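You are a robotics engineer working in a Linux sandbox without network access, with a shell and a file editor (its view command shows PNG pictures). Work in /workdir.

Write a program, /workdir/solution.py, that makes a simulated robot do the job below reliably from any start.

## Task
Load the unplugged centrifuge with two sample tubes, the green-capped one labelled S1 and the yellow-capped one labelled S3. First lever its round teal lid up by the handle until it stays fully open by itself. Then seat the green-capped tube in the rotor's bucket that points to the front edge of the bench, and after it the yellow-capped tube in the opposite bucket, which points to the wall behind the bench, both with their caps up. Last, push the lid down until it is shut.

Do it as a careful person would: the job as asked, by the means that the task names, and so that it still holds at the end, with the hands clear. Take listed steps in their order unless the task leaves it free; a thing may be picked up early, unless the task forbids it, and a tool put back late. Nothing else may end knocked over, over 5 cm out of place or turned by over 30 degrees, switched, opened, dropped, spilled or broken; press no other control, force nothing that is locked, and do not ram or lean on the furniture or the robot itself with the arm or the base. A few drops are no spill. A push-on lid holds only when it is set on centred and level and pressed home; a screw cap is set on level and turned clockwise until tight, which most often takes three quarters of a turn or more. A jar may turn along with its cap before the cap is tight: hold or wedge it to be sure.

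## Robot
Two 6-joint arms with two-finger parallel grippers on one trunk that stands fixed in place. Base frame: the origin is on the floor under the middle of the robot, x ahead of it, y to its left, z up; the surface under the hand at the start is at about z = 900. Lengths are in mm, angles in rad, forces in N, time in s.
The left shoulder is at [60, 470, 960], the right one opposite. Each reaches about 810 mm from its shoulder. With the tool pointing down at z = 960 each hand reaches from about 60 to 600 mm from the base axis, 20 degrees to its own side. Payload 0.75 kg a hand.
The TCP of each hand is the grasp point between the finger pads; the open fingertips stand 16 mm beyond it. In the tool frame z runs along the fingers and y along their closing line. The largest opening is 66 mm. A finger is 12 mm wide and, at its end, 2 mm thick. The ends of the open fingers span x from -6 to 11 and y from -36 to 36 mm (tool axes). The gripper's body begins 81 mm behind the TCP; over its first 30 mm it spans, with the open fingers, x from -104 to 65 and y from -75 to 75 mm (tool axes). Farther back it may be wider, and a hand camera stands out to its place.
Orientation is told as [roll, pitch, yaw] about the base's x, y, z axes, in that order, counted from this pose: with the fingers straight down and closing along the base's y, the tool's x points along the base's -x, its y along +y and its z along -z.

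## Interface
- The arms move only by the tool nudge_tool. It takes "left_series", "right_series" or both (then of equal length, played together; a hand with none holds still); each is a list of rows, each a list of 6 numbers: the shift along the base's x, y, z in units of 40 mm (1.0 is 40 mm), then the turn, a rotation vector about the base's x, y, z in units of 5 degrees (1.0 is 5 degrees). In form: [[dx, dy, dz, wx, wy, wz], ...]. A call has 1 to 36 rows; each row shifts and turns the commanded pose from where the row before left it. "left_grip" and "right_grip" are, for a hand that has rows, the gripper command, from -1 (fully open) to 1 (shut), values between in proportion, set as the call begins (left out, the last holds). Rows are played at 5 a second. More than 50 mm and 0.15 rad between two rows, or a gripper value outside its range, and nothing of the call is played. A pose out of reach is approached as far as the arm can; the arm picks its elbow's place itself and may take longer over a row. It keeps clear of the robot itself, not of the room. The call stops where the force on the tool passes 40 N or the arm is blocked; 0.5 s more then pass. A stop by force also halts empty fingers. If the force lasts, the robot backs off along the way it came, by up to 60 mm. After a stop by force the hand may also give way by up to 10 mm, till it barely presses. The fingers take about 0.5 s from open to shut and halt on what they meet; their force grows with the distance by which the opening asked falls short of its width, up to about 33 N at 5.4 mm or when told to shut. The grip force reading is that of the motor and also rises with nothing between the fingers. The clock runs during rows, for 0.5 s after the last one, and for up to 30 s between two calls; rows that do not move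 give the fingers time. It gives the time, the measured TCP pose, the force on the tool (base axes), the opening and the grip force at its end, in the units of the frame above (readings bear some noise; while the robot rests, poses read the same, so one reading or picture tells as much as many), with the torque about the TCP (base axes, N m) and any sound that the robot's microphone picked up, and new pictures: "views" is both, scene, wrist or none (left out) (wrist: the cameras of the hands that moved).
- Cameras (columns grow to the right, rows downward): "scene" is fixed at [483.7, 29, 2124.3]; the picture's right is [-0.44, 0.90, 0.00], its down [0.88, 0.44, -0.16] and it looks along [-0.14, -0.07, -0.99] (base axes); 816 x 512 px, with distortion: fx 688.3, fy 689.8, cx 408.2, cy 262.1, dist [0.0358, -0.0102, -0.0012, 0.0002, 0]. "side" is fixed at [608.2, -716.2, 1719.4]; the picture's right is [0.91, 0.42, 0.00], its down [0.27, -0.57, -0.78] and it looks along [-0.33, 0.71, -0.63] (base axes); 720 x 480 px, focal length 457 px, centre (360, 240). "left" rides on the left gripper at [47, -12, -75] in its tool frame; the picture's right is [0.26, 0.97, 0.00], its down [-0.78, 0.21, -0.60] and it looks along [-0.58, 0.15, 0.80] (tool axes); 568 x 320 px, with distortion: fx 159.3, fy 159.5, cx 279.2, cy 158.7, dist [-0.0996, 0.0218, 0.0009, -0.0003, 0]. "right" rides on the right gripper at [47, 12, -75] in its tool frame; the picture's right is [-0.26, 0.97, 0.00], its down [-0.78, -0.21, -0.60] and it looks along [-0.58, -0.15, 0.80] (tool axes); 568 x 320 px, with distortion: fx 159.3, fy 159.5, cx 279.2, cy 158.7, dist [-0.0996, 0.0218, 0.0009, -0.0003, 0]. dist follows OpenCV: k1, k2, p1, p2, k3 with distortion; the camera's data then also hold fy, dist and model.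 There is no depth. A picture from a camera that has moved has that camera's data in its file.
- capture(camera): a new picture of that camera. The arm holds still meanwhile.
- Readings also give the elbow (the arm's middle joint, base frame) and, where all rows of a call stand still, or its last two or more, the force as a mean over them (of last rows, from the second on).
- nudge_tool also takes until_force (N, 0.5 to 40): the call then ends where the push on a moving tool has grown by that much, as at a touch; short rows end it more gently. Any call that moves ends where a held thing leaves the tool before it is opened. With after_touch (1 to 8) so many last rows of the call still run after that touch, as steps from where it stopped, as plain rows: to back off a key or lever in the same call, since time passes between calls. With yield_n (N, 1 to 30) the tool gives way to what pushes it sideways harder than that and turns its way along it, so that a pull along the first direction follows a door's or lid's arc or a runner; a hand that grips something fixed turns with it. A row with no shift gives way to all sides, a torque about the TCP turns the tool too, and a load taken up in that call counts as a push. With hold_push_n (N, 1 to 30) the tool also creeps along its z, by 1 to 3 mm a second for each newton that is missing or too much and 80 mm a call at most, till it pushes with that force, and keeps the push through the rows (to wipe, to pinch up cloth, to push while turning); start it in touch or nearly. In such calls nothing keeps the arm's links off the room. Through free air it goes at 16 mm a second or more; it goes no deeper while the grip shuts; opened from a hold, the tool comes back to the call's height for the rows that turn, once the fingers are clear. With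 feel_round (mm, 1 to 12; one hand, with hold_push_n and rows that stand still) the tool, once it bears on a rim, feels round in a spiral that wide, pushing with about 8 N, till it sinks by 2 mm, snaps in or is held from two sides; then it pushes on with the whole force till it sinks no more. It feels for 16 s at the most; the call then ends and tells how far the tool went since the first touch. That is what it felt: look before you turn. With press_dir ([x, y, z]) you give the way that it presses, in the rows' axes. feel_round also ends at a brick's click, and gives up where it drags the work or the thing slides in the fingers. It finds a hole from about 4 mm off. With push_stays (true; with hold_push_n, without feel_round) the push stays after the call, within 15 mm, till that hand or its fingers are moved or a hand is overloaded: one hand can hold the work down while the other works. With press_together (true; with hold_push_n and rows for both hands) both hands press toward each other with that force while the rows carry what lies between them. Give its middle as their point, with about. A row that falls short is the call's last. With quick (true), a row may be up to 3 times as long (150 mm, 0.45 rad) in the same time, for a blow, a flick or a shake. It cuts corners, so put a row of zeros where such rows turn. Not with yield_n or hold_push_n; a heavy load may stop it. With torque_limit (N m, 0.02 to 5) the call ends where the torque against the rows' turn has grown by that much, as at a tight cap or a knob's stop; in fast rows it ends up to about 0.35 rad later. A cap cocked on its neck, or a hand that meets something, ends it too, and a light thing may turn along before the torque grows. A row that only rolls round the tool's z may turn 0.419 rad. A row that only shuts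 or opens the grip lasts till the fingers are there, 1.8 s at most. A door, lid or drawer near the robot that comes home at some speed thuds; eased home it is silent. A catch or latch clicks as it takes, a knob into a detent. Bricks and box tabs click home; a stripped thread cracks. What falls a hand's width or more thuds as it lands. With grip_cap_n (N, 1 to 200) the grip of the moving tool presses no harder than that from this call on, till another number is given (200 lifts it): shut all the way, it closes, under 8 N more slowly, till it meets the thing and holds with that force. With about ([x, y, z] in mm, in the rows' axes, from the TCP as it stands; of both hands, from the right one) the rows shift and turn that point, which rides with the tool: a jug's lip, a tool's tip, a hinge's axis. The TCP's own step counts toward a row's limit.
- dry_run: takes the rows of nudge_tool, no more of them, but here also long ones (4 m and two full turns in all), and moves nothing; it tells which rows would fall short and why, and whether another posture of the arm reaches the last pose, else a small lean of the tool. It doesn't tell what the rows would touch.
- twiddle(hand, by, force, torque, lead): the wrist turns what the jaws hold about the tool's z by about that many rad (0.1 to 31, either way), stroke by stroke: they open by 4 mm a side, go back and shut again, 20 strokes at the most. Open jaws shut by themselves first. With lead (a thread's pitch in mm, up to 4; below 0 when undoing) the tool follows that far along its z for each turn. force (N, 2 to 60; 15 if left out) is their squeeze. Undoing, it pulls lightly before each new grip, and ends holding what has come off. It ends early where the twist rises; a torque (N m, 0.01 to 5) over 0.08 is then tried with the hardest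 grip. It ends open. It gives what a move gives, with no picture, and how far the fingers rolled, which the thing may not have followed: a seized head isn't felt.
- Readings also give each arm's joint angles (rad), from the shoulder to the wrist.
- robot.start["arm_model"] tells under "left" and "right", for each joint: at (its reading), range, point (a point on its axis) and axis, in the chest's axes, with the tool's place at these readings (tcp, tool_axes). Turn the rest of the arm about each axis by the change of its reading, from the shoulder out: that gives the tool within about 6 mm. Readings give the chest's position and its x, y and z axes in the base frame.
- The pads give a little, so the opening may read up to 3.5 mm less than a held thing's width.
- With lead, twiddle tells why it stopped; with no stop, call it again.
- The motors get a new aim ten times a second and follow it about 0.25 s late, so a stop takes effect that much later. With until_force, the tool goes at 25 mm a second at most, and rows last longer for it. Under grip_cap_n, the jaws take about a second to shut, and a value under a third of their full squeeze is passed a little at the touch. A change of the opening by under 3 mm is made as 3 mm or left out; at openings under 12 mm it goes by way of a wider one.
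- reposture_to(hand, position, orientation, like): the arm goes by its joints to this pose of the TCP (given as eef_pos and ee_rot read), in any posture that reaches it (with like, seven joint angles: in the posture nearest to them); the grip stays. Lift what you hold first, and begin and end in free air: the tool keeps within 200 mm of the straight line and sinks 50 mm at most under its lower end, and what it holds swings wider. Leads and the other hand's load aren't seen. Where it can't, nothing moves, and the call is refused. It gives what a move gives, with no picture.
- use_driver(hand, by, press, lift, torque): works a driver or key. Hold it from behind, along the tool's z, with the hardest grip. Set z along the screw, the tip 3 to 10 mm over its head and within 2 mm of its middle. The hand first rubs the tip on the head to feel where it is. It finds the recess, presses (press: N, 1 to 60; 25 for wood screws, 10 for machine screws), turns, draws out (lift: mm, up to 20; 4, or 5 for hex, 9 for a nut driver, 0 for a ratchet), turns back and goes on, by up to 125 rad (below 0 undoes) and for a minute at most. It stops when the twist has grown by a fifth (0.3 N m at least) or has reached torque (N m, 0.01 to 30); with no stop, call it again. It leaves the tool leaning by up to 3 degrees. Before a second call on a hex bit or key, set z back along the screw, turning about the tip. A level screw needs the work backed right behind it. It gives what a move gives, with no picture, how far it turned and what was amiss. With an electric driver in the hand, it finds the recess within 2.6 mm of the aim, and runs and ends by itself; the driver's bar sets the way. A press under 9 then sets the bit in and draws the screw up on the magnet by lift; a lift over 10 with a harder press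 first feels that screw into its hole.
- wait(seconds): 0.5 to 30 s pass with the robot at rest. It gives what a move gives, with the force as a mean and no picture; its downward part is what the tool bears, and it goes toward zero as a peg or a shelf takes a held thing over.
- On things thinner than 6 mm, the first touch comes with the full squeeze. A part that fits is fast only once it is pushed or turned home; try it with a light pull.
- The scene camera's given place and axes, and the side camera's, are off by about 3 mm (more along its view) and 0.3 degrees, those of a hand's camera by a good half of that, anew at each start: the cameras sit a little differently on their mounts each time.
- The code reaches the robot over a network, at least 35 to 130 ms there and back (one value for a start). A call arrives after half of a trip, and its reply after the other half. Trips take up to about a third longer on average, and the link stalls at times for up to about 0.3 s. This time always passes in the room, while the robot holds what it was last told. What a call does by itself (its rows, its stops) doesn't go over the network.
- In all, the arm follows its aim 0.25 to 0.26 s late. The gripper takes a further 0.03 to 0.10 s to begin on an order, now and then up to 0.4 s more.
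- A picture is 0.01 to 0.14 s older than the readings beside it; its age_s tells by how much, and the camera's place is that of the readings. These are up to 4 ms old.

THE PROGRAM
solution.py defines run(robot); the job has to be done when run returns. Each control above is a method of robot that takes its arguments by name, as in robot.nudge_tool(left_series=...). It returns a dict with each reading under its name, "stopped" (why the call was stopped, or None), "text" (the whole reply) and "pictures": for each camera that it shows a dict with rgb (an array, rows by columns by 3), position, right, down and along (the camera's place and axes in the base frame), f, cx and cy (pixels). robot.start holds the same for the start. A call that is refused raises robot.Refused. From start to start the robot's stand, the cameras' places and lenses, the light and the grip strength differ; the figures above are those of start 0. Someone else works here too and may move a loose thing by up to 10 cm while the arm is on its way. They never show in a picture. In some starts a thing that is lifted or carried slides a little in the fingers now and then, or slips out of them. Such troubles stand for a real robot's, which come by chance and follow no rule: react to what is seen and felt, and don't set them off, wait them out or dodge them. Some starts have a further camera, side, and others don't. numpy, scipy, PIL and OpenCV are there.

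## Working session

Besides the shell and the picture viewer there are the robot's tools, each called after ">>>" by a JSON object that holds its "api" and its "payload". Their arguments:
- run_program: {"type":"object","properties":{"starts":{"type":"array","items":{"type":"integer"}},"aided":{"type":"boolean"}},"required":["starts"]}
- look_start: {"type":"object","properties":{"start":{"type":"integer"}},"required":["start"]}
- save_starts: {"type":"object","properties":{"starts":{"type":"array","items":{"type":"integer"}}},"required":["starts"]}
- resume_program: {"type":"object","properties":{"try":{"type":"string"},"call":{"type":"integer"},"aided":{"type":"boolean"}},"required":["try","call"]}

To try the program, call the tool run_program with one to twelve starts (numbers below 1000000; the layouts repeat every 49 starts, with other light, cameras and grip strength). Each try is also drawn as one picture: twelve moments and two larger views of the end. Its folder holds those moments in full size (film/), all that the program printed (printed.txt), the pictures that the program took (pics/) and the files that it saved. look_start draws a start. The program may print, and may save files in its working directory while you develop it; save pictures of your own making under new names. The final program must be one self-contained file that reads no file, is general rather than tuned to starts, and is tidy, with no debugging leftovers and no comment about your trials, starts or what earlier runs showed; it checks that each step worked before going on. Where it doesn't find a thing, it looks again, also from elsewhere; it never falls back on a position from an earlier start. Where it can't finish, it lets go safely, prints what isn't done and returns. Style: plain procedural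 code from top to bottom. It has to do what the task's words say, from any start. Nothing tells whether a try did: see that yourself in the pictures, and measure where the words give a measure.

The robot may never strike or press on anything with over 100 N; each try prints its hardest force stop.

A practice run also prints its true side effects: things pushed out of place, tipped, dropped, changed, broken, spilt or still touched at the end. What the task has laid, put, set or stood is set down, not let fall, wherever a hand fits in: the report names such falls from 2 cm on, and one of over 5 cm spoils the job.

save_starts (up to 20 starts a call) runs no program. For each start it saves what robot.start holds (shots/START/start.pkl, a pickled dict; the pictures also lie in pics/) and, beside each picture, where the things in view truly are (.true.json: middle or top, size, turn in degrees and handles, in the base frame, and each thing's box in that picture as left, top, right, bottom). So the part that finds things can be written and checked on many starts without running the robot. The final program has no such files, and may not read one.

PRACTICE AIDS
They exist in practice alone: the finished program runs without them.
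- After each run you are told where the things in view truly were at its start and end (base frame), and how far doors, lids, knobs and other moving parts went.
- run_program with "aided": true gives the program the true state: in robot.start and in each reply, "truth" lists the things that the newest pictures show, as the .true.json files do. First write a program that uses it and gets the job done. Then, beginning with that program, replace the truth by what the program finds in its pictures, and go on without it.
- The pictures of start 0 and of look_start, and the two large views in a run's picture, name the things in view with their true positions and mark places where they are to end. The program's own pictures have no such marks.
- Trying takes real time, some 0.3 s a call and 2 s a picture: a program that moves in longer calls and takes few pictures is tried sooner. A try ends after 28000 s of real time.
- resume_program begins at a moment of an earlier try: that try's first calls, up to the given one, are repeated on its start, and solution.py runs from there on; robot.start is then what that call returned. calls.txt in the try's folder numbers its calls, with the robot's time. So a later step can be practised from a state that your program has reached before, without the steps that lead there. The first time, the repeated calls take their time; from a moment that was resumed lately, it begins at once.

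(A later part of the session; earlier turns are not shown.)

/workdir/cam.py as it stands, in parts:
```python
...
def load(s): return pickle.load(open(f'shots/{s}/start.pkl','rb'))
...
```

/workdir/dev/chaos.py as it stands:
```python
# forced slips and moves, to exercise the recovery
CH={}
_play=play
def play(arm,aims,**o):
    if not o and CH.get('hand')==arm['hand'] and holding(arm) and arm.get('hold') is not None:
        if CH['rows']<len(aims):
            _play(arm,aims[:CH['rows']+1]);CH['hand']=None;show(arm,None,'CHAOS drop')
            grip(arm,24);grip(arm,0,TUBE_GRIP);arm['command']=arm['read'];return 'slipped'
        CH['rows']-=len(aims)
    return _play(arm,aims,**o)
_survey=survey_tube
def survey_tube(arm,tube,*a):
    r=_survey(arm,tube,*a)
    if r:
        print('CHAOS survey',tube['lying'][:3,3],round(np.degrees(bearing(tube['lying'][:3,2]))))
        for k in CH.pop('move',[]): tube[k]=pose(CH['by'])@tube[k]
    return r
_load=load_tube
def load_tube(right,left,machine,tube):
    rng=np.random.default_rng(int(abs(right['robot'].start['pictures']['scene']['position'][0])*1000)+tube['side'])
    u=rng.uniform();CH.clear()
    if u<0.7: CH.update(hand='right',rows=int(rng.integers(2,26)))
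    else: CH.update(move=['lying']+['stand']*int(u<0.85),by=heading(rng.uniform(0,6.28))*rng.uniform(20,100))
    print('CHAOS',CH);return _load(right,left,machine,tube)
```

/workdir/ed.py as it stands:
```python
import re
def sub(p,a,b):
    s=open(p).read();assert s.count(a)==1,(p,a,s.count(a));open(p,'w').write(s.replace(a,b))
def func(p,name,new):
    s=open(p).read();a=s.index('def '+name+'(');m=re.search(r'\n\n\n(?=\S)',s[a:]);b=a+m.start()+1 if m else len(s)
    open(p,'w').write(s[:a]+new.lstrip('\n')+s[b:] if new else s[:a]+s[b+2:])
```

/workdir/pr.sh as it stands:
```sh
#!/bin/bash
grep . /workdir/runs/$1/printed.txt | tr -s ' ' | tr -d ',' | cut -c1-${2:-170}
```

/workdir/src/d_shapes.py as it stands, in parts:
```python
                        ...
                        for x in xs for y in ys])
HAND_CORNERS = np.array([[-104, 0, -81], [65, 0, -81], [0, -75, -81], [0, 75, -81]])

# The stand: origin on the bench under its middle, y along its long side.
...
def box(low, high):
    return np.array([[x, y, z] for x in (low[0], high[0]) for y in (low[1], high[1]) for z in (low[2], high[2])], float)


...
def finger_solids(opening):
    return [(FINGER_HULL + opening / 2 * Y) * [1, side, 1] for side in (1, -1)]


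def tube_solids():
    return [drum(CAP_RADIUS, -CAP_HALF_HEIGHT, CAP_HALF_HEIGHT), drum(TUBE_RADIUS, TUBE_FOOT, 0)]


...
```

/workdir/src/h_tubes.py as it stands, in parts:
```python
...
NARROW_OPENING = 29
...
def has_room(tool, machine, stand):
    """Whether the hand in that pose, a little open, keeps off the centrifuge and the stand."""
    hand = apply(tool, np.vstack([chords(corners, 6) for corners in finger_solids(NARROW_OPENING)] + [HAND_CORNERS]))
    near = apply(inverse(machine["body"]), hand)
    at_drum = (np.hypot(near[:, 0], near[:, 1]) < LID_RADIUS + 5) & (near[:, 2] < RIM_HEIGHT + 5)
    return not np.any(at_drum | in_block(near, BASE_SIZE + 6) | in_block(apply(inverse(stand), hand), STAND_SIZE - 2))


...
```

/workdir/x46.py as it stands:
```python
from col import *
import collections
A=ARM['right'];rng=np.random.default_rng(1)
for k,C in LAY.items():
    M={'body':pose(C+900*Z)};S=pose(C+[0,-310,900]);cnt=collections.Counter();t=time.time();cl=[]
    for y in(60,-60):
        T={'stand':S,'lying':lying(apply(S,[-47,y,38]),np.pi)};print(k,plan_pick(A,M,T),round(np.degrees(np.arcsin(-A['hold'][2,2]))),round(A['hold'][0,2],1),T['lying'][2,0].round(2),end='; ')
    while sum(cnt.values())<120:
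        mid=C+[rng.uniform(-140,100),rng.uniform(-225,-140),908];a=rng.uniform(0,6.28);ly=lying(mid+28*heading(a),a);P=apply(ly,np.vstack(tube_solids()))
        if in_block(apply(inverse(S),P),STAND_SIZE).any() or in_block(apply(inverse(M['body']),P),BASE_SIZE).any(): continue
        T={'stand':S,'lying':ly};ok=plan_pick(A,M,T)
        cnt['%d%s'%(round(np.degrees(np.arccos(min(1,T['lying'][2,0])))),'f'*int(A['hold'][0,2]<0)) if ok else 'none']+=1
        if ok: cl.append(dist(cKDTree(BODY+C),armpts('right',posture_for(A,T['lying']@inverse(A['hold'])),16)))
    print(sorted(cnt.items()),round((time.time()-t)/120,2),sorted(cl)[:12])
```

```bash
cd /workdir && python - <<'E'
from ed import *
H='src/h_tubes.py';D='src/d_shapes.py'
sub(D,'HAND_CORNERS = np.array([[-104, 0, -81], [65, 0, -81], [0, -75, -81], [0, 75, -81]])\n','')
sub(D,'def tube_solids():','''def hand_solids(opening):
    return finger_solids(opening) + [box([-104, -22, -125], [65, 22, -81]), box([-22, -75, -110], [22, 75, -81])]


def tube_solids():''')
sub(H,'finger_solids(NARROW_OPENING)] + [HAND_CORNERS]))','hand_solids(NARROW_OPENING)]))')
E
python x46.py; sed -i 's/if u<0.7: CH.update(hand=.right.,rows=int(rng.integers(2,26)))/if u<0.7 or 1: CH.update(hand="right",rows=int(rng.integers(2,26)) if u<0.7 else int(rng.integers(14,28)))/' dev/chaos.py; python build.py chaos
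```

```text
A True 12 1.0 1.0; A True 12 1.0 1.0; [('0', 82), ('0f', 8), ('16', 6), ('16f', 1), ('24', 1), ('24f', 1), ('8', 17), ('none', 4)] 0.01 [7, 8, 8, 8, 8, 8, 9, 9, 9, 9, 9, 9]
B True 28 0.9 1.0; B True 12 1.0 1.0; [('0', 48), ('0f', 1), ('16', 9), ('24', 5), ('8', 7), ('8f', 5), ('none', 45)] 0.01 [7, 9, 10, 10, 11, 11, 12, 12, 12, 12, 13, 13]
C True 12 1.0 1.0; C True 12 1.0 1.0; [('0', 53), ('0f', 6), ('16', 21), ('16f', 1), ('24', 9), ('24f', 1), ('8', 12), ('8f', 3), ('none', 14)] 0.01 [6, 6, 8, 8, 8, 8, 8, 8, 9, 9, 9, 9]
D True 12 1.0 1.0; D True 12 1.0 1.0; [('0', 58), ('0f', 10), ('16', 13), ('16f', 2), ('24', 4), ('24f', 3), ('8', 20), ('8f', 2), ('none', 8)] 0.01 [6, 6, 8, 8, 8, 8, 8, 9, 9, 9, 9, 9]
```

>>> {"api": "run_program", "payload": {"starts": [1,2,4,5,3]}}

```text
start 1: the program ran to its end; ended at 236 s after 104 calls; force stops 0; side effects: tube stand was pushed out of place; tube was dropped, not set down; picture: runs/032_start1/film.png
truly, at the start (base frame, mm): centrifuge lid middle [590.0, 101.0, 1063.0], turned to -0.0 degrees (shut 0.0, open 100.0); sample tube middle [572.0, -150.0, 938.0], turned -90.0 degrees; sample tube middle [572.0, -270.0, 938.0], turned -90.0 degrees; notebook cover middle [540.0, 550.0, 912.0], turned to -0.0 degrees (shut 0.0, open 175.0); notebook middle [540.0, 550.0, 905.0], turned -90.0 degrees; tube cap middle [543.0, -270.0, 938.0], turned -90.0 degrees; bench centrifuge cord middle [607.0, 378.0, 911.0]
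truly, at the end (base frame, mm): centrifuge lid middle [590.0, 263.0, 1187.0], turned to 100.0 degrees (shut 0.0, open 100.0); sample tube middle [595.0, -39.0, 909.0], turned -88.0 degrees; left centrifuge bucket top [535.0, 100.0, 980.0], turned 0.0 degrees; sample tube middle [484.0, -230.0, 909.0], turned 169.0 degrees; right centrifuge bucket top [645.0, 100.0, 980.0], turned 0.0 degrees; centrifuge rotor middle [590.0, 100.0, 994.0], turned to 0.0 degrees (shut 0.0, open 360.0); bench centrifuge middle [590.0, 102.0, 976.0], turned 0.0 degrees; centrifuge start button middle [620.0, -32.0, 942.0], slid to -0.0 (shut 0.0, open 3.0); centrifuge stop button middle [648.0, -32.0, 942.0], slid to -0.0 (shut 0.0, open 3.0); tube cap middle [625.0, -39.0, 909.0], turned -88.0 degrees; centrifuge mains switch middle [685.0, -34.0, 941.0], turned to -12.0 degrees (shut -12.0, open 12.0); tube stand middle [562.0, -158.0, 915.0], turned -92.0 degrees; tube cap middle [489.0, -201.0, 909.0], turned 169.0 degrees
truly, parts that move: centrifuge lid turns from 0 (shut) to 100 (open) degrees: -0 at the start, -0 to 100 on the way, 100 at the end; notebook cover turns from 0 (shut) to 175 (open) degrees: -0 at the start, -0 to -0 on the way, -0 at the end; centrifuge rotor turns from 0 (shut) to 360 (open) degrees: -0 at the start, -0 to -0 on the way, 0 at the end; centrifuge start button slides from 0 (shut) to 3 (open) mm: -0 at the start, -0 to -0 on the way, -0 at the end; centrifuge stop button slides from 0 (shut) to 3 (open) mm: -0 at the start, -0 to -0 on the way, -0 at the end; centrifuge mains switch turns from -12 (shut) to 12 (open) degrees: -12 at the start, -12 to -12 on the way, -12 at the end; lid lock bolt slides from 0 (shut) to 20 (open) mm: -0 at the start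, -0 to -0 on the way, -0 at the end

start 2: the program ran to its end; ended at 133 s after 70 calls; force stops 0; side effects: tube was dropped, not set down; picture: runs/032_start2/film.png
truly, at the start (base frame, mm): centrifuge lid middle [540.0, 51.0, 1063.0], turned to -0.0 degrees (shut 0.0, open 100.0); sample tube middle [522.0, -200.0, 938.0], turned -90.0 degrees; sample tube middle [522.0, -320.0, 938.0], turned -90.0 degrees; notebook cover middle [490.0, 500.0, 912.0], turned to -0.0 degrees (shut 0.0, open 175.0); notebook middle [490.0, 500.0, 905.0], turned -90.0 degrees; tube cap middle [493.0, -320.0, 938.0], turned -90.0 degrees; bench centrifuge cord middle [557.0, 328.0, 911.0]; tube cap middle [493.0, -200.0, 938.0], turned -90.0 degrees; tube stand middle [540.0, -260.0, 915.0], turned -90.0 degrees; marker pen middle [650.0, 500.0, 909.0], turned -90.0 degrees
truly, at the end (base frame, mm): centrifuge lid middle [540.0, 213.0, 1187.0], turned to 99.9 degrees (shut 0.0, open 100.0); sample tube middle [150.0, -85.0, 55.0], turned 139.0 degrees; left centrifuge bucket top [485.0, 50.0, 980.0], turned 0.0 degrees; sample tube middle [522.0, -321.0, 938.0], turned -90.0 degrees; right centrifuge bucket top [595.0, 50.0, 980.0], turned 0.0 degrees; centrifuge rotor middle [540.0, 50.0, 994.0], turned to 0.0 degrees (shut 0.0, open 360.0); bench centrifuge middle [540.0, 52.0, 976.0], turned 0.0 degrees; centrifuge start button middle [570.0, -82.0, 942.0], slid to -0.0 (shut 0.0, open 3.0); centrifuge stop button middle [598.0, -82.0, 942.0], slid to -0.0 (shut 0.0, open 3.0); centrifuge mains switch middle [635.0, -84.0, 941.0], turned to -12.0 degrees (shut -12.0, open 12.0); tube cap middle [492.0, -322.0, 938.0], turned -90.0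 degrees; tube stand middle [540.0, -260.0, 915.0], turned -90.0 degrees; bench centrifuge cord middle [557.0, 328.0, 911.0]
truly, parts that move: centrifuge lid turns from 0 (shut) to 100 (open) degrees: -0 at the start, -0 to 100 on the way, 99.9 at the end; notebook cover turns from 0 (shut) to 175 (open) degrees: -0 at the start, -0 to -0 on the way, -0 at the end; centrifuge rotor turns from 0 (shut) to 360 (open) degrees: -0 at the start, -0 to -0 on the way, 0 at the end; centrifuge start button slides from 0 (shut) to 3 (open) mm: -0 at the start, -0 to -0 on the way, -0 at the end; centrifuge stop button slides from 0 (shut) to 3 (open) mm: -0 at the start, -0 to -0 on the way, -0 at the end; centrifuge mains switch turns from -12 (shut) to 12 (open) degrees: -12 at the start, -12 to -12 on the way, -12 at the end; lid lock bolt slides from 0 (shut) to 20 (open) mm: -0 at the start, -0 to -0 on the way, -0 at the end

start 4: the program ran to its end; ended at 151 s after 81 calls; force stops 0; side effects: none; picture: runs/032_start4/film.png
truly, at the start (base frame, mm): centrifuge lid middle [440.0, 151.0, 1063.0], turned to -0.0 degrees (shut 0.0, open 100.0); sample tube middle [422.0, -100.0, 938.0], turned -90.0 degrees; sample tube middle [422.0, -220.0, 938.0], turned -90.0 degrees; notebook cover middle [390.0, 600.0, 912.0], turned to -0.0 degrees (shut 0.0, open 175.0); bench centrifuge cord middle [457.0, 428.0, 911.0]; notebook middle [390.0, 600.0, 905.0], turned -90.0 degrees; tube cap middle [393.0, -220.0, 938.0], turned -90.0 degrees; marker pen middle [550.0, 600.0, 909.0], turned -90.0 degrees; centrifuge rotor middle [440.0, 150.0, 994.0], turned to -0.0 degrees (shut 0.0, open 360.0); bench centrifuge middle [440.0, 152.0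, 976.0], turned 0.0 degrees; gas manifold middle [622.0, -615.0, 994.0], turned -90.0 degrees; tube stand middle [440.0, -160.0, 915.0], turned -90.0 degrees; vial head middle [669.0, -583.0, 998.0], turned -90.0 degrees; vial head middle [661.0, -646.0, 1000.0], turned -90.0 degrees; tube cap middle [393.0, -100.0, 938.0], turned -90.0 degrees
truly, at the end (base frame, mm): centrifuge lid middle [440.0, 312.0, 1187.0], turned to 99.6 degrees (shut 0.0, open 100.0); sample tube middle [437.0, 6.0, 909.0], turned 92.0 degrees; left centrifuge bucket top [385.0, 150.0, 980.0], turned 0.0 degrees; sample tube middle [422.0, -220.0, 938.0], turned -90.0 degrees; right centrifuge bucket top [495.0, 150.0, 980.0], turned 0.0 degrees; centrifuge rotor middle [440.0, 150.0, 994.0], turned to 0.0 degrees (shut 0.0, open 360.0); bench centrifuge middle [440.0, 152.0, 976.0], turned 0.0 degrees; centrifuge start button middle [470.0, 18.0, 942.0], slid to -0.0 (shut 0.0, open 3.0); tube cap middle [408.0, 5.0, 909.0], turned 92.0 degrees; centrifuge stop button middle [498.0, 18.0, 942.0], slid to -0.0 (shut 0.0, open 3.0); tube cap middle [393.0, -220.0, 938.0], turned -90.0 degrees; centrifuge mains switch middle [535.0, 16.0, 941.0], turned to -12.0 degrees (shut -12.0, open 12.0); tube stand middle [440.0, -160.0, 915.0], turned -90.0 degrees; gas manifold middle [622.0, -615.0, 994.0], turned -90.0 degrees; vial head middle [669.0, -583.0, 998.0], turned -90.0 degrees; bench centrifuge cord middle [457.0, 428.0, 911.0]
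truly, parts that move: centrifuge lid turns from 0 (shut) to 100 (open) degrees: -0 at the start, -0 to 99.6 on the way, 99.6 at the end; notebook cover turns from 0 (shut) to 175 (open) degrees: -0 at the start, -0 to -0 on the way, -0 at the end; centrifuge rotor turns from 0 (shut) to 360 (open) degrees: -0 at the start, -0 to -0 on the way, 0 at the end; centrifuge start button slides from 0 (shut) to 3 (open) mm: -0 at the start, -0 to -0 on the way, -0 at the end; centrifuge stop button slides from 0 (shut) to 3 (open) mm: -0 at the start, -0 to -0 on the way, -0 at the end; centrifuge mains switch turns from -12 (shut) to 12 (open) degrees: -12 at the start, -12 to -12 on the way, -12 at the end; lid lock bolt slides from 0 (shut) to 20 (open) mm: -0 at the start, -0 to -0 on the way, -0 at the end

start 5: the program ran to its end; ended at 405 s after 202 calls; force stops 7, the hardest at 40 N; side effects: tube/cap is still touched; tube was dropped, not set down; picture: runs/032_start5/film.png
truly, at the start (base frame, mm): centrifuge lid middle [540.0, 51.0, 1063.0], turned to -0.0 degrees (shut 0.0, open 100.0); sample tube middle [522.0, -200.0, 938.0], turned -90.0 degrees; sample tube middle [522.0, -320.0, 938.0], turned -90.0 degrees; notebook cover middle [490.0, 500.0, 912.0], turned to -0.0 degrees (shut 0.0, open 175.0); notebook middle [490.0, 500.0, 905.0], turned -90.0 degrees; tube cap middle [493.0, -320.0, 938.0], turned -90.0 degrees; bench centrifuge cord middle [557.0, 328.0, 911.0]; tube cap middle [493.0, -200.0, 938.0], turned -90.0 degrees; tube stand middle [540.0, -260.0, 915.0], turned -90.0 degrees; marker pen middle [650.0, 500.0, 909.0], turned -90.0 degrees
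truly, at the end (base frame, mm): centrifuge lid middle [540.0, 213.0, 1187.0], turned to 100.0 degrees (shut 0.0, open 100.0); sample tube middle [499.0, -100.0, 1212.0], turned -143.0 degrees; left centrifuge bucket top [485.0, 50.0, 980.0], turned 0.0 degrees; sample tube middle [522.0, -322.0, 938.0], turned -90.0 degrees; right centrifuge bucket top [595.0, 50.0, 980.0], turned 0.0 degrees; tube cap middle [478.0, -92.0, 1231.0], turned -143.0 degrees; centrifuge rotor middle [540.0, 50.0, 994.0], turned to -0.0 degrees (shut 0.0, open 360.0); bench centrifuge middle [540.0, 52.0, 976.0], turned 0.0 degrees; centrifuge mains switch middle [635.0, -84.0, 941.0], turned to -12.0 degrees (shut -12.0, open 12.0); tube stand middle [540.0, -260.0, 915.0], turned -90.0 degrees; tube cap middle [493.0, -322.0, 938.0], turned -90.0 degrees; bottle cap middle [869.0, -384.0, 1001.0], turned -22.0 degrees
truly, parts that move: centrifuge lid turns from 0 (shut) to 100 (open) degrees: -0 at the start, -0 to 100 on the way, 100 at the end; notebook cover turns from 0 (shut) to 175 (open) degrees: -0 at the start, -0 to -0 on the way, -0 at the end; centrifuge rotor turns from 0 (shut) to 360 (open) degrees: -0 at the start, -0 to -0 on the way, -0 at the end; centrifuge mains switch turns from -12 (shut) to 12 (open) degrees: -12 at the start, -12 to -12 on the way, -12 at the end; lid lock bolt slides from 0 (shut) to 20 (open) mm: -0 at the start, -0 to -0 on the way, -0 at the end; centrifuge start button slides from 0 (shut) to 3 (open) mm: -0 at the start, -0 to -0 on the way, -0 at the end; centrifuge stop button slides from 0 (shut) to 3 (open) mm: -0 at the start, -0 to -0 on the way, -0 at the end

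start 3: the program ran to its end; ended at 496 s after 255 calls; force stops 0; side effects: none; picture: runs/032_start3/film.png
truly, at the start (base frame, mm): centrifuge lid middle [440.0, 51.0, 1063.0], turned to -0.0 degrees (shut 0.0, open 100.0); sample tube middle [422.0, -200.0, 938.0], turned -90.0 degrees; left centrifuge bucket top [385.0, 50.0, 980.0], turned 0.0 degrees; sample tube middle [422.0, -320.0, 938.0], turned -90.0 degrees; notebook cover middle [390.0, 500.0, 912.0], turned to -0.0 degrees (shut 0.0, open 175.0); notebook middle [390.0, 500.0, 905.0], turned -90.0 degrees; tube cap middle [393.0, -320.0, 938.0], turned -90.0 degrees; bench centrifuge cord middle [457.0, 328.0, 911.0]; tube stand middle [440.0, -260.0, 915.0], turned -90.0 degrees; marker pen middle [550.0, 500.0, 909.0], turned -90.0 degrees; tube cap middle [393.0, -200.0, 938.0], turned -90.0 degrees
truly, at the end (base frame, mm): centrifuge lid middle [440.0, 51.0, 1063.0], turned to -0.0 degrees (shut 0.0, open 100.0); sample tube middle [385.0, 50.0, 1012.0], turned -89.0 degrees; left centrifuge bucket top [385.0, 50.0, 980.0], turned 0.0 degrees; sample tube middle [495.0, 51.0, 1012.0], turned 102.0 degrees; notebook cover middle [390.0, 500.0, 912.0], turned to -0.0 degrees (shut 0.0, open 175.0); notebook middle [390.0, 500.0, 905.0], turned -90.0 degrees; bench centrifuge cord middle [457.0, 328.0, 911.0]; tube stand middle [440.0, -269.0, 915.0], turned -89.0 degrees; marker pen middle [550.0, 500.0, 909.0], turned -90.0 degrees
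truly, parts that move: centrifuge lid turns from 0 (shut) to 100 (open) degrees: -0 at the start, -0 to 100 on the way, -0 at the end; notebook cover turns from 0 (shut) to 175 (open) degrees: -0 at the start, -0 to -0 on the way, -0 at the end; centrifuge rotor turns from 0 (shut) to 360 (open) degrees: -0 at the start, -0 to 0.4 on the way, 0.2 at the end; centrifuge start button slides from 0 (shut) to 3 (open) mm: -0 at the start, -0 to -0 on the way, -0 at the end; centrifuge stop button slides from 0 (shut) to 3 (open) mm: -0 at the start, -0 to -0 on the way, -0 at the end; centrifuge mains switch turns from -12 (shut) to 12 (open) degrees: -12 at the start, -12 to -12 on the way, -12 at the end; lid lock bolt slides from 0 (shut) to 20 (open) mm: -0 at the start, -0 to -0 on the way, -0 at the end
```

```bash
cd /workdir && python ins.py 032
```

```text
1 |G {hand: right, rows: 23} {survey [ 539.7 -151.5 938. ] -177} m {[48] drop r t 102.5 [ 570.7 -109.3 1068.3]} S0.3 {survey [624.3 -76.5 908. ] -11} {survey [624.3 -76.5 908. ] -11} {survey [620.5 -41.1 908. ] 179} {survey [620.5 -40.9 908. ] 179} {survey [620.5 -41. 908. ] 179} {survey [620.5 -41. 908. ] 179} {survey [620.6 -40.9 908. ] 179} Not done: seat the green-capped tube, seat the yellow-capped tube, shut the lid
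2 |G {hand: right, rows: 25} {survey [ 494.1 -204.1 938. ] -179} m {[50] drop r t 102.4 [ 531.9 -153.2 1074.7]} S0.3 Not done: seat the green-capped tube, seat the yellow-capped tube, shut the lid
3 |G {hand: right, rows: 11} {survey [ 384.9 -197. 938. ] -178} {[46] drop r t 96.9 [ 395.2 -173.5 1013. ]} S0.4 {survey [ 342.5 -160.4 908. ] -139} mm m . -10 -22 -30 S0.5 |Y {hand: right, rows: 20} {survey [ 383.8 -318.3 938. ] -179} {[138] drop r t 256.8 [ 417.9 -170.1 1084.5]} S0.5 {survey [ 378. -154.4 908. ] -119} S0.5 {survey [ 383.7 -260.5 938. ] -177} m HOLDr@206(0.59 2.9mm 0d) m HOLDr@211(0.55 2.5mm 1d) m . <-0.2,0.2,-2.8> -16 -30 S0.7 |S
4 |G {hand: right, rows: 16} {survey [ 396.2 -104.1 938. ] 179} {[49] drop r t 102.1 [ 406.7 -55. 1030.6]} S0.4 {survey [410.2 2. 908. ] -179} {survey [410.2 2.1 908. ] -179} {survey [410.2 2.1 908. ] -179} {survey [410.2 1.9 908. ] -179} {survey [410.1 1.9 908. ] -179} {survey [410.3 1.9 908. ] -179} {survey [410.3 2. 908. ] -179} Not done: seat the green-capped tube, seat the yellow-capped tube, shut the lidTraceback (most recent call last):
  File "/workdir/ins.py", line 17, in <module>
    if 'stopped' in l: out.append('!'+re.search(r'\[(\d+)\]',l)[1]+('' if 'force' in l else l[l.index('stopped'):][:90]))
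                                      ~~~~~~~~~~~~~~~~~~~~~~~~~^^^
TypeError: 'NoneType' object is not subscriptable
```

```bash
cd /workdir && sed -i "s/if 'stopped' in l: out/if 'stopped' in l and 't=' in l: out/" ins.py; ./pr.sh 032_start1 130 | sed -n '/CHAOS drop/,$p' | grep -v 'fit\[.*sup [0-9][0-9][0-9] ' | sed 's/ offsets.*//' | head -32; echo; python ins.py 032 | tail -1 | cut -c1-900
```

```text
[48] CHAOS drop r t 102.5 [ 570.7 -109.3 1068.3] F [25. 11. 4.] gap 14.8 q [0.44 0.55 1.01 0.75 0.98 1.22]
 [49] t=104.5 ['heard: thud thud']
 fit[52] share 0.33 sup 29 [ 0.1 1.4 0.2 0.6 -0.5]
[52] gripped l t 106.9 [ 505.9 -52.2 1127.1] F [-6. 7. -1.] gap 50.0 q [0.81 0.54 1.0 0.1 0.45 -0.81]
 fit[58] share 0.33 sup 19 [ 2.1 -0.8 -0.4]
 seated 0.33 0.00 [ 6.3 -2.5 -1.2]
CHAOS survey [624.3 -76.5 908. ] -11
 fit[63] share 0.76 sup 64 [-0. 0.5 -0.2 -0.6 -0.6 -0.1]
 believe r [-0.1 4.5 -1.4] [-0.6 -1.1 -0.4]
 fit[65] share 0.78 sup 70 [-0.1 -0. -0. 0.1 -0.2 -0. ]
 believe r [-0.3 0.1 -0.1] [ 0.1 -0.1 -0. ]
 fit[65] share 0.00 sup 0 [0. 0. 0.]
CHAOS survey [624.3 -76.5 908. ] -11
 fit[72] share 0.81 sup 82 [-0.1 -0.3 0.4 0.1 0.3 0.3]
 believe r [-0.7 -3.3 1.8] [-0.2 0.5 0.1]
 fit[76] share 0.87 sup 78 [-0.6 0.3 0.2 0.2 -0.7 -0.1]
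 believe r [-2.9 3.1 0.7] [ 0.7 -0.3 0.2]
 fit[76] share 0.43 sup 33 [0.3 0.5 0. ]
 fit[83] share 0.66 sup 30 [-0.3 0.3 -0.4 0.3 0.7 0.6]
 believe r [-0.8 1.1 -1.1] [0.3 0.6 0.2]
 fit[83] share 0.36 sup 22 [-0.6 0.2 -0.2]
 fit[88] share 0.02 sup 0 [ 0. 0. 0. -0. -0. 0.]
 fit[88] share 0.04 sup 3 [ 0.1 0.1 -0.2]
CHAOS survey [620.5 -41.1 908. ] 179
CHAOS survey [620.5 -40.9 908. ] 179
CHAOS survey [620.5 -41. 908. ] 179
CHAOS survey [620.5 -41. 908. ] 179
CHAOS survey [620.6 -40.9 908. ] 179
Not done: seat the green-capped tube seat the yellow-capped tube shut the lid
real 418 calls 104

5 |G {hand: right, rows: 23} {survey [ 488.9 -197.3 938. ] -178} m {[49] drop r t 100.8 [ 537. -154. 1073.8]} S0.4 {survey [ 434.7 -128.2 908. ] 16} !79 !81 mm mm HOLDl@111(0.62 1.5mm -7d) BACK HOLDr@137(0.44 4.1mm -2d) mm HOLDr@145(0.47 2.1mm -6d) mm m BACK !191 !198 !199 Stopped: the left arm was stopped on its way !201 !202 Stopped: the left arm was stopped on its way Not done: seat the green-capped tube, seat the yellow-capped tube, shut the lid
```

View /workdir/runs/032_start1/film.png

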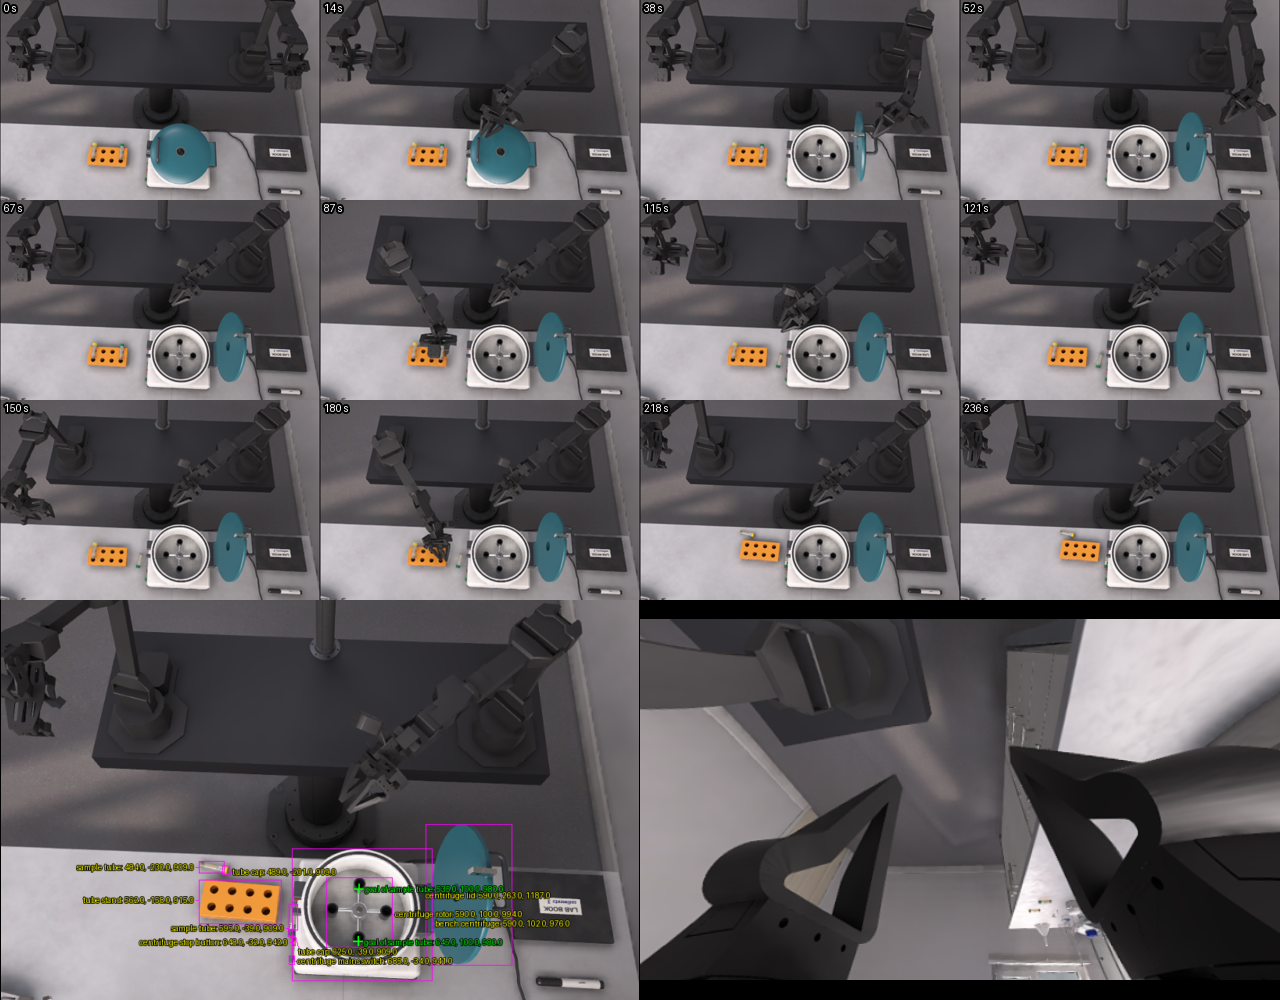

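```bash
cd /workdir && cat > jl.py <<'E'
import pickle,sys,numpy as np
np.set_printoptions(precision=2,suppress=True,linewidth=200)
L=pickle.load(open(f'runs/{sys.argv[1]}/log.pkl','rb'))
for n,name,kw,r in L[int(sys.argv[2]):int(sys.argv[3])+1]:
    if name!='nudge_tool': continue
    h='left' if 'left_series' in kw else 'right'
    print(n,h[0],len(kw[h+'_series']),r['time'],np.round(r[h+'_eef_pos']).astype(int),np.array(r[h+'_joint angles'])[[0,1,3,4,5,6]],np.round(r[h+'_wrist_force']).astype(int),r[h+'_finger_gap'],(r['stopped'] or '')[:18])
E
python jl.py 032_start1 62 88 | tr -s ' '; echo; ./pr.sh 032_start5 130 | sed -n '/\[79\]/,$p' | grep -v 'fit\[' | sed 's/ offsets.*//; s/(left hand).*//; s/(right hand).*//; s/ q \[.*//' | head -60
```

```text
62 r 17 128.4 [ 527 -248 1017] [0.4 0.9 0.29 0.14 2.12 0.48] [-14 -6 -2] 65.9 
64 r 27 130.2 [ 526 -246 1023] [0.4 0.9 0.26 0.15 2.13 0.46] [-10 -5 -2] 65.9 
66 r 27 137.3 [ 492 -405 1066] [-0.08 0.12 1.5 0.52 1.38 2.81] [ 8 0 -4] 65.9 
67 r 36 138.5 [ 489 -420 1069] [-0.09 0.07 1.55 0.48 1.32 3.05] [19 -1 6] 65.9 
68 r 15 142.2 [ 386 -461 1113] [-0.1 0.02 1.4 0.22 1.91 1.72] [ 2 0 -7] 65.9 
70 r 6 145.0 [ 387 -461 1114] [-0.1 0.02 1.4 0.22 1.91 1.72] [ 5 -2 -4] 65.9 
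71 r 29 148.2 [ 470 -448 1081] [-0.11 0.18 1.31 0.35 1.68 3.05] [-14 2 -4] 65.9 
73 r 36 150.4 [ 471 -448 1081] [-0.11 0.18 1.31 0.35 1.68 3.05] [-4 1 2] 65.9 
74 r 36 158.2 [ 503 -186 1022] [ 0.51 0.25 1.45 0.19 0.94 -0.64] [4 1 7] 65.9 
75 r 4 159.6 [ 497 -162 1016] [ 0.55 0.27 1.46 0.22 0.9 -0.98] [-3 -3 4] 65.9 
77 r 6 162.4 [ 496 -162 1014] [ 0.55 0.27 1.46 0.22 0.9 -0.98] [-10 -7 -3] 28.9 
78 r 36 170.3 [ 506 -172 985] [ 0.53 0.3 1.51 0.23 0.81 -0.58] [-16 -10 -4] 28.9 
79 r 12 173.7 [ 528 -148 964] [ 0.54 0.44 1.37 0.23 0.84 -1. ] [-18 -11 -4] 28.9 
80 r 13 176.9 [548 -67 963] [ 0.62 0.5 1.45 0.68 0.33 -2.53] [1 0 6] 28.9 
81 r 6 178.7 [565 -70 968] [ 0.65 0.51 1.49 0.62 0.12 -2.39] [ 4 -1 6] 28.9 
82 r 5 180.3 [ 598 -137 955] [ 0.6 0.51 1.47 -0.55 0.28 -1.6 ] [-8 -9 -2] 28.9 
84 r 17 184.9 [ 608 -193 951] [ 0.63 0.61 1.22 -0.72 0.87 -1.25] [-17 -16 -2] 28.9 
85 r 9 187.3 [564 -52 959] [ 0.68 0.63 1.16 0.08 0.59 -2.26] [-24 -20 -3] 28.1 
86 r 7 189.4 [586 -57 953] [ 0.66 0.64 1.22 0.03 0.41 -1.73] [ 3 4 17] 27.8 
87 r 5 191.0 [584 -72 949] [ 0.67 0.63 1.2 -0.14 0.51 -1.91] [-8 -5 20] 26.3 

 [79] t=155.4 stopped in row 7 
 [81] t=158.1 stopped in row 2 
 hold[86] r share 0.64 slid [-0.8 -0.5 1. ] [0.1 2.6 0. ] cap [47.6 -0.6 1.4] tilt -75.7
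 believe r [-1.1 -2.3 -2.7] [-0.2 1.2 -0.1]
[87] miss 67.7 r t 183.1 [ 548. -155.5 1128.4] err [ 21.4 -34.4 -1.4] [2.4 3.5 4.6] F [24. 8. 6.] gap 14.8
 hold[91] r share 0.68 slid [ 0. 0. -0.] [ 0. 0. -0.] cap [47.5 -0.6 1.3] tilt -75.6
 believe r [0.7 0.3 1.7] [0.3 0.1 0.3]
[92] miss 24.8 r t 189.3 [ 527.1 -120.5 1132.8] err [ 15.2 -18.2 -4.6] [-0.4 0.7 2.8] F [ -6. -1. -10.] gap 14.8
 hold[94] r share 0.62 slid [ 0.1 -0.1 0. ] [-0.3 -0.2 -0. ] cap [47.6 -0.5 1.4] tilt -75.8
 believe r [ 0.1 -0.4 -0.4] [ 0.2 -0.4 0.3]
[95] miss 2.2 r t 192.9 [ 513. -104.3 1137. ] err [ 0.9 -2.1 -0.3] [-0.1 -0.5 -0.1] F [23. 10. 6.] gap 14.8
 hold[97] r share 0.60 slid [-0.1 -0. 0. ] [ 0. -0.3 -0. ] cap [47.7 -0.5 1.8] tilt -76.2
 believe r [0. 0.3 0.1] [0.2 0. 0.2]
[98] miss 1.1 r t 195.7 [ 511.7 -103.4 1137.1] err [-0.5 -0.9 -0.1] [ 0.2 -0.2 -0. ] F [20. 9. 6.] gap 14.8
[99] gripped l t 200.2 [ 471.3 -74.5 1167.5] F [-5. 5. 0.] gap 17.6
 believe l [-3. -2.8 -2.2] [ 0.4 -1.1 -0.5]
 hold[105] l share 0.68 slid [-0.5 0. 0.4] [ 0.1 -0.6 -0. ] cap [2.4 0. 9.9] tilt 37.4
 believe l [ 0.9 2. -0.3] [-0.8 0.3 0. ]
 hold[111] l share 0.62 slid [ 1.4 -0. -0.5] [ 0.7 -7.1 -0. ] cap [ 1.7 0. 11.1] tilt 30.4
 believe l [-0.2 0.3 0. ] [-0. -0.1 -0. ]
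 hold[113] l share 0.67 slid [-0.1 0.4 0.1] [-0.5 0. -0. ] cap [ 1.7 0.4 10.9] tilt 30.4
 hold[121] l share 0.50 slid [ 1.1 0.2 -0.8] [-0.5 0.4 -0. ] cap [ 1.2 0.7 12.2] tilt 30.8
 believe r [-2.1 1.2 -2.8] [-2.1 -1.1 -1.9]
 believe r [-2.1 -0.1 2.9] [-2.2 -0.6 -2.2]
[131] taken back r t 264.4 [ 510.9 -93.2 1177.3] F [-5. -2. 0.] gap 14.8
 hold[137] r share 0.44 slid [-0.1 -0.4 4.1] [ 0.1 -2. -0. ] cap [50.4 -0.4 0.7] tilt -80.0
 believe r [ 1.1 -3. 1. ] [ 0.9 -1.2 1.4]
[138] miss 65.6 r t 273.0 [ 553.2 -141.3 1179.2] err [ 21.2 -34.8 13.4] [-0.2 -1. 2.6] F [-30. -8. -14.] gap 14.4
 hold[141] r share 0.46 slid [-0.8 -0.3 -0.1] [-0.4 0.1 -0. ] cap [50.4 -0.4 1.4] tilt -79.9
 believe r [ 1.7 -1.5 0.3] [1. 0.2 0.9]
[142] miss 28.3 r t 277.9 [ 533.9 -108.3 1162.7] err [ 17.3 -19.1 -8.6] [-0.7 1.9 4. ] F [32. 11. 12.] gap 14.4
 hold[145] r share 0.47 slid [-0.9 -0.2 -1.9] [ 1.2 -6.4 0. ] cap [49.3 -1.6 7.9] tilt -86.3
 believe r [-0.2 -0.1 2.1] [2. 1.2 1.8]
[146] miss 1.8 r t 282.6 [ 515.8 -91.4 1173.3] err [-0.5 -1.4 2.2] [-1.6 -2. -3.8] F [22. 9. 6.] gap 14.4
 hold[148] r share 0.46 slid [-0. -0.1 -0.1] [-0. 0.2 0. ] cap [49.2 -1.6 7.8] tilt -86.1
 believe r [ 0.9 0.5 -1.7] [1.8 1.6 1.5]
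[149] miss 2.4 r t 285.8 [ 515.4 -91.5 1171.4] err [-1. -1.3 1. ] [ 1.7 0.9 -2.1] F [25. 12. 9.] gap 14.4
 hold[151] r share 0.46 slid [-0.3 0. -0.1] [ 0.1 -0.4 -0. ] cap [49.1 -1.6 8.5] tilt -86.6
 believe r [-0. -0.2 1.2] [0.4 0.2 0.4]
[152] miss 1.5 r t 288.9 [ 515.9 -92.2 1170.8] err [-0.6 -1.6 0.9] [ 1.1 -0.1 -1.9] F [-1. -2. -8.] gap 14.4
[153] gripped l t 293.7 [ 473.6 -63.5 1199.7] F [-8. 14. -1.] gap 17.6
 hold[166] l share 0.64 slid [1.4 0.1 1.6] [-0.1 -0.6 -0. ] cap [-0.4 0.1 10. ] tilt 36.8
 believe r [ 3.6 3.3 -1.2] [0.5 0.2 0.6]
[184] taken back r t 368.1 [ 205.5 -432.9 1245.2] F [ 3. -3. -5.] gap 0.0
 [191] t=386.2 stopped in row 5 
 [198] t=398.0 stopped in row 7 
 [199] t=400.3 stopped in row 9 
Stopped: the left arm was stopped on its way
 [201] t=403.4 stopped in row 5 
 [202] t=405.4 stopped in row 8 
Stopped: the left arm was stopped on its way
Not done: seat the green-capped tube seat the yellow-capped tube shut the lid
real 866 calls 202
```

```bash
cd /workdir && python jl.py 032_start5 82 86 | tr -s ' '; python jl.py 032_start5 99 122 | tr -s ' ';  python jl.py 032_start5 132 135 | tr -s ' '; python jl.py 032_start5 153 202 | tr -s ' '; ./pr.sh 032_start5 130 | grep 'fit\[1[5-6]'
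```

```text
82 r 36 165.9 [ 470 -147 1062] [ 0.55 0.68 0.57 0.34 1.88 -1.5 ] [-5 -2 -6] 14.8 
83 r 36 173.6 [ 500 -135 1084] [ 0.43 0.63 0.69 0.66 1.65 -0.31] [ 0 0 -6] 14.8 
84 r 36 181.4 [ 544 -149 1125] [0.3 0.52 0.94 1. 1.33 0.8 ] [29 9 8] 14.8 
85 r 6 183.1 [ 550 -154 1132] [0.28 0.49 1. 1.06 1.28 0.94] [24 8 6] 14.8 
99 l 6 200.2 [ 464 -85 1166] [ 0.96 0.51 0.95 -0.14 0.41 -0.72] [-5 5 0] 17.6 
100 r 6 202.1 [ 512 -102 1140] [0.44 0.35 1.18 0.95 1.03 1.02] [10 3 0] 39.6 
101 r 8 204.3 [ 534 -161 1139] [0.3 0.35 1.18 1. 1.15 0.93] [-21 -5 -9] 39.6 
102 r 17 208.2 [ 300 -475 1188] [ 0. -0.3 1.45 -0.03 2. -0.04] [12 1 11] 39.6 
103 l 5 209.8 [ 470 -74 1224] [ 0.94 0.51 0.79 -0.13 0.52 -0.74] [ -7 10 -10] 17.6 
104 l 15 213.4 [ 479 61 1214] [ 0.97 0.44 0.71 -0.63 1.26 0.6 ] [-13 19 -14] 17.6 
106 l 6 217.8 [ 484 63 1166] [ 0.92 0.58 0.52 -0.47 1.47 0.51] [-3 6 -1] 17.6 
107 l 11 218.8 [ 482 74 1192] [ 0.92 0.68 0.24 -0.5 1.62 0.44] [-5 6 -2] 17.6 
108 l 5 220.4 [ 458 79 1067] [ 0.92 0.48 0.96 -0.41 1.37 0.65] [ 18 -23 8] 17.6 
109 l 4 221.8 [ 476 48 1118] [ 0.92 0.48 0.86 -0.41 1.23 0.63] [-6 9 -8] 17.6 
110 l 3 222.9 [ 477 47 1086] [ 0.92 0.48 0.96 -0.43 1.16 0.62] [ 15 -23 8] 17.6 
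112 l 3 226.8 [ 479 49 1103] [ 0.92 0.47 0.91 -0.43 1.19 0.6 ] [-5 5 -9] 17.6 
114 l 5 231.2 [ 481 49 1139] [ 0.92 0.48 0.79 -0.42 1.25 0.58] [-16 19 -13] 17.6 
115 l 4 232.6 [ 484 44 1119] [ 0.92 0.54 0.75 -0.42 1.28 0.56] [ 2 -1 6] 17.6 
116 l 6 234.3 [ 482 37 1154] [ 0.95 0.45 0.86 -0.54 1.12 0.62] [ 17 -24 11] 17.6 
117 l 14 237.7 [ 390 33 1263] [ 0.95 0. 1.38 -0.19 0.46 -0.68] [ 9 -15 8] 17.6 
119 r 6 244.0 [ 297 -476 1188] [ 0. -0.31 1.46 -0.03 2. -0.04] [ 0 2 -2] 65.6 
120 l 10 246.6 [ 468 -73 1204] [ 0.95 0.49 0.88 -0.19 0.48 -0.68] [-13 19 -9] 17.6 
122 r 16 252.1 [ 532 -159 1204] [0.33 0.41 0.82 0.83 1.32 1.19] [-23 -10 -14] 65.6 
132 l 6 266.3 [ 468 -75 1205] [ 0.95 0.49 0.87 -0.19 0.48 -0.68] [-2 4 2] 49.6 
133 r 8 268.5 [ 558 -144 1166] [0.33 0.47 0.89 0.93 1.21 1.05] [-25 -6 -7] 14.4 
134 l 6 270.3 [ 468 -75 1204] [ 0.95 0.5 0.87 -0.19 0.48 -0.68] [0 4 0] 49.6 
135 l 5 271.8 [ 470 -72 1207] [ 0.95 0.5 0.86 -0.17 0.49 -0.7 ] [ 2 -2 6] 49.6 
153 l 6 293.7 [ 471 -74 1201] [ 0.95 0.5 0.86 -0.17 0.49 -0.7 ] [-8 14 -1] 17.6 
154 r 6 295.7 [ 519 -90 1178] [0.43 0.43 0.97 1.04 1.13 1.04] [-3 -2 -9] 39.6 
155 r 8 297.9 [ 548 -143 1172] [0.3 0.47 0.94 1.09 1.24 0.98] [-24 -5 -11] 39.6 
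156 r 18 302.0 [ 300 -478 1193] [ 0.02 -0.32 1.44 -0.07 1.98 0.01] [9 0 6] 39.6 
157 l 5 303.6 [ 475 -52 1300] [ 0.93 0.57 0.46 -0.18 0.71 -0.73] [-14 20 -16] 17.6 
158 l 15 304.6 [ 472 -33 1338] [ 0.93 0.62 0.25 -0.21 0.83 -0.69] [-6 8 -3] 17.6 
160 l 3 305.7 [ 472 -33 1340] [ 0.93 0.64 0.23 -0.21 0.83 -0.69] [-4 5 -1] 17.6 
162 l 20 306.9 [ 479 -44 1321] [ 0.93 0.65 0.26 -0.2 0.8 -0.7 ] [ 5 -9 1] 17.6 
164 r 6 313.3 [ 299 -478 1193] [ 0.02 -0.32 1.45 -0.07 1.99 0. ] [5 0 3] 65.6 
165 l 11 314.1 [ 481 -45 1316] [ 0.93 0.65 0.28 -0.2 0.79 -0.7 ] [ 7 -13 3] 17.6 
167 r 16 318.5 [ 485 -249 1262] [0.27 0.49 0.24 0.56 1.92 1.06] [-7 -4 -5] 65.6 
168 r 26 324.3 [ 464 -227 1274] [0.34 0.45 0.26 0.53 1.9 1.11] [-7 -3 -7] 65.6 
169 r 9 325.3 [ 473 -212 1284] [0.32 0.48 0.23 0.63 1.83 1.23] [-3 -1 1] 65.6 
170 r 8 327.4 [ 560 -248 1226] [0.14 0.3 0.98 0.93 1.25 1.37] [25 3 12] 65.6 
171 r 5 329.0 [ 507 -170 1218] [0.35 0.16 1.22 0.87 1.03 1.49] [21 6 11] 65.6 
173 r 18 333.6 [ 366 -58 1340] [0.7 0.17 0.79 0.68 1.19 1.36] [ 3 0 -7] 65.6 
174 r 7 335.6 [ 461 -127 1323] [0.64 0.01 1.15 0.27 0.72 1.51] [14 10 13] 65.6 
175 r 7 337.7 [ 516 -235 1209] [ 0.6 -0.11 1.69 -0.91 0.43 2.96] [12 8 4] 65.6 
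176 r 22 342.8 [ 490 -96 1141] [ 1.02 0.38 1.57 -1.94 1.16 1.95] [ 9 16 -1] 65.6 
178 r 6 345.2 [ 489 -96 1141] [ 1.02 0.37 1.57 -1.95 1.16 1.95] [ 6 8 -4] 39.6 
179 r 36 347.6 [ 328 -58 1129] [ 1.21 0.81 1.32 -2.43 2.19 1.91] [ -6 -18 4] 39.6 
180 r 35 355.2 [ 423 -206 917] [ 0.99 0.59 1.51 -0.92 1.55 2.34] [ 0 6 10] 40.4 
181 r 11 357.9 [ 189 -330 1175] [ 1.78 -0.68 2.04 -0.96 1.9 1.99] [ 2 10 7] 39.6 
182 r 20 361.5 [ 330 -341 1198] [ 0.49 -0.74 2.69 -3.05 0.83 2.65] [0 4 6] 39.6 
183 r 24 365.2 [ 209 -436 1252] [ 1.36 -0.67 1.71 -1.01 2.19 1.71] [ 2 -8 -13] 39.6 
184 r 6 368.1 [ 207 -435 1252] [ 1.37 -0.66 1.7 -1.01 2.19 1.72] [ 3 -3 -5] 0.0 
185 r 6 370.7 [ 207 -435 1252] [ 1.37 -0.66 1.7 -1.01 2.19 1.72] [1 1 5] 50.0 
186 r 36 378.5 [ 602 -195 1400] [ 0.71 0.56 0.54 -1.69 0.81 2.91] [-21 -16 -14] 50.0 
187 r 24 382.1 [ 671 -168 1336] [ 0.62 0.83 0.21 -1.39 0.6 3.01] [ 1 3 -2] 50.0 
188 r 36 382.9 [ 674 -168 1331] [ 0.62 0.85 0.19 -1.41 0.61 3.01] [ 2 2 -4] 50.0 
189 r 2 383.6 [ 674 -167 1328] [ 0.62 0.84 0.22 -1.41 0.61 3.02] [ 0 -2 0] 50.0 
190 l 8 384.6 [ 471 -29 1350] [ 0.93 0.63 0.22 -0.2 0.82 -0.71] [-3 5 -1] 17.6 
191 l 14 386.2 [ 478 -14 1318] [ 0.97 0.73 0.05 -0.43 1.06 -0.34] [ 2 -6 5] 17.6 stopped in row 5 (
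193 l 3 387.7 [ 482 -19 1320] [ 0.97 0.68 0.15 -0.44 0.97 -0.32] [ -2 0 -10] 17.6 
195 l 11 390.8 [ 441 -24 1300] [ 0.96 0.7 0.04 -0.18 1.22 -0.67] [ 15 -21 26] 17.6 
197 r 6 395.7 [ 675 -167 1328] [ 0.62 0.84 0.21 -1.41 0.61 3.02] [-1 0 1] 66.0 
198 l 10 398.0 [ 462 -75 1234] [ 0.96 0.83 0.06 -0.1 1.08 -0.75] [ 1 -1 -10] 17.6 stopped in row 7 (
199 l 19 400.3 [ 464 -78 1244] [ 0.96 0.83 0.06 -0.1 1.02 -0.75] [-1 2 -6] 17.6 stopped in row 9 (
200 r 6 402.0 [ 675 -167 1328] [ 0.62 0.84 0.21 -1.4 0.61 3.01] [0 1 0] 66.0 
201 l 7 403.4 [ 472 -95 1213] [ 0.96 0.87 0.07 -0.09 0.98 -0.76] [-10 12 -17] 17.6 stopped in row 5 (
202 l 18 405.4 [ 469 -91 1232] [ 0.96 0.86 0.06 -0.09 0.96 -0.76] [ 2 -3 1] 17.6 stopped in row 8 (
 fit[152] share 0.65 sup 57 [0.6 0.6 0.6 0. 0.2]
 fit[159] share 0.00 sup 0 [0. 0. 0. 0. 0. 0. 0.]
 fit[161] share 0.00 sup 0 [0. 0. 0. 0. 0. 0. 0.]
 fit[163] share 0.71 sup 307 [-0. 0. -0.1 0. -0. ]
 fit[163] share 0.16 sup 26 [ 0.3 -0.1 -1. -0.7 0. ]
```

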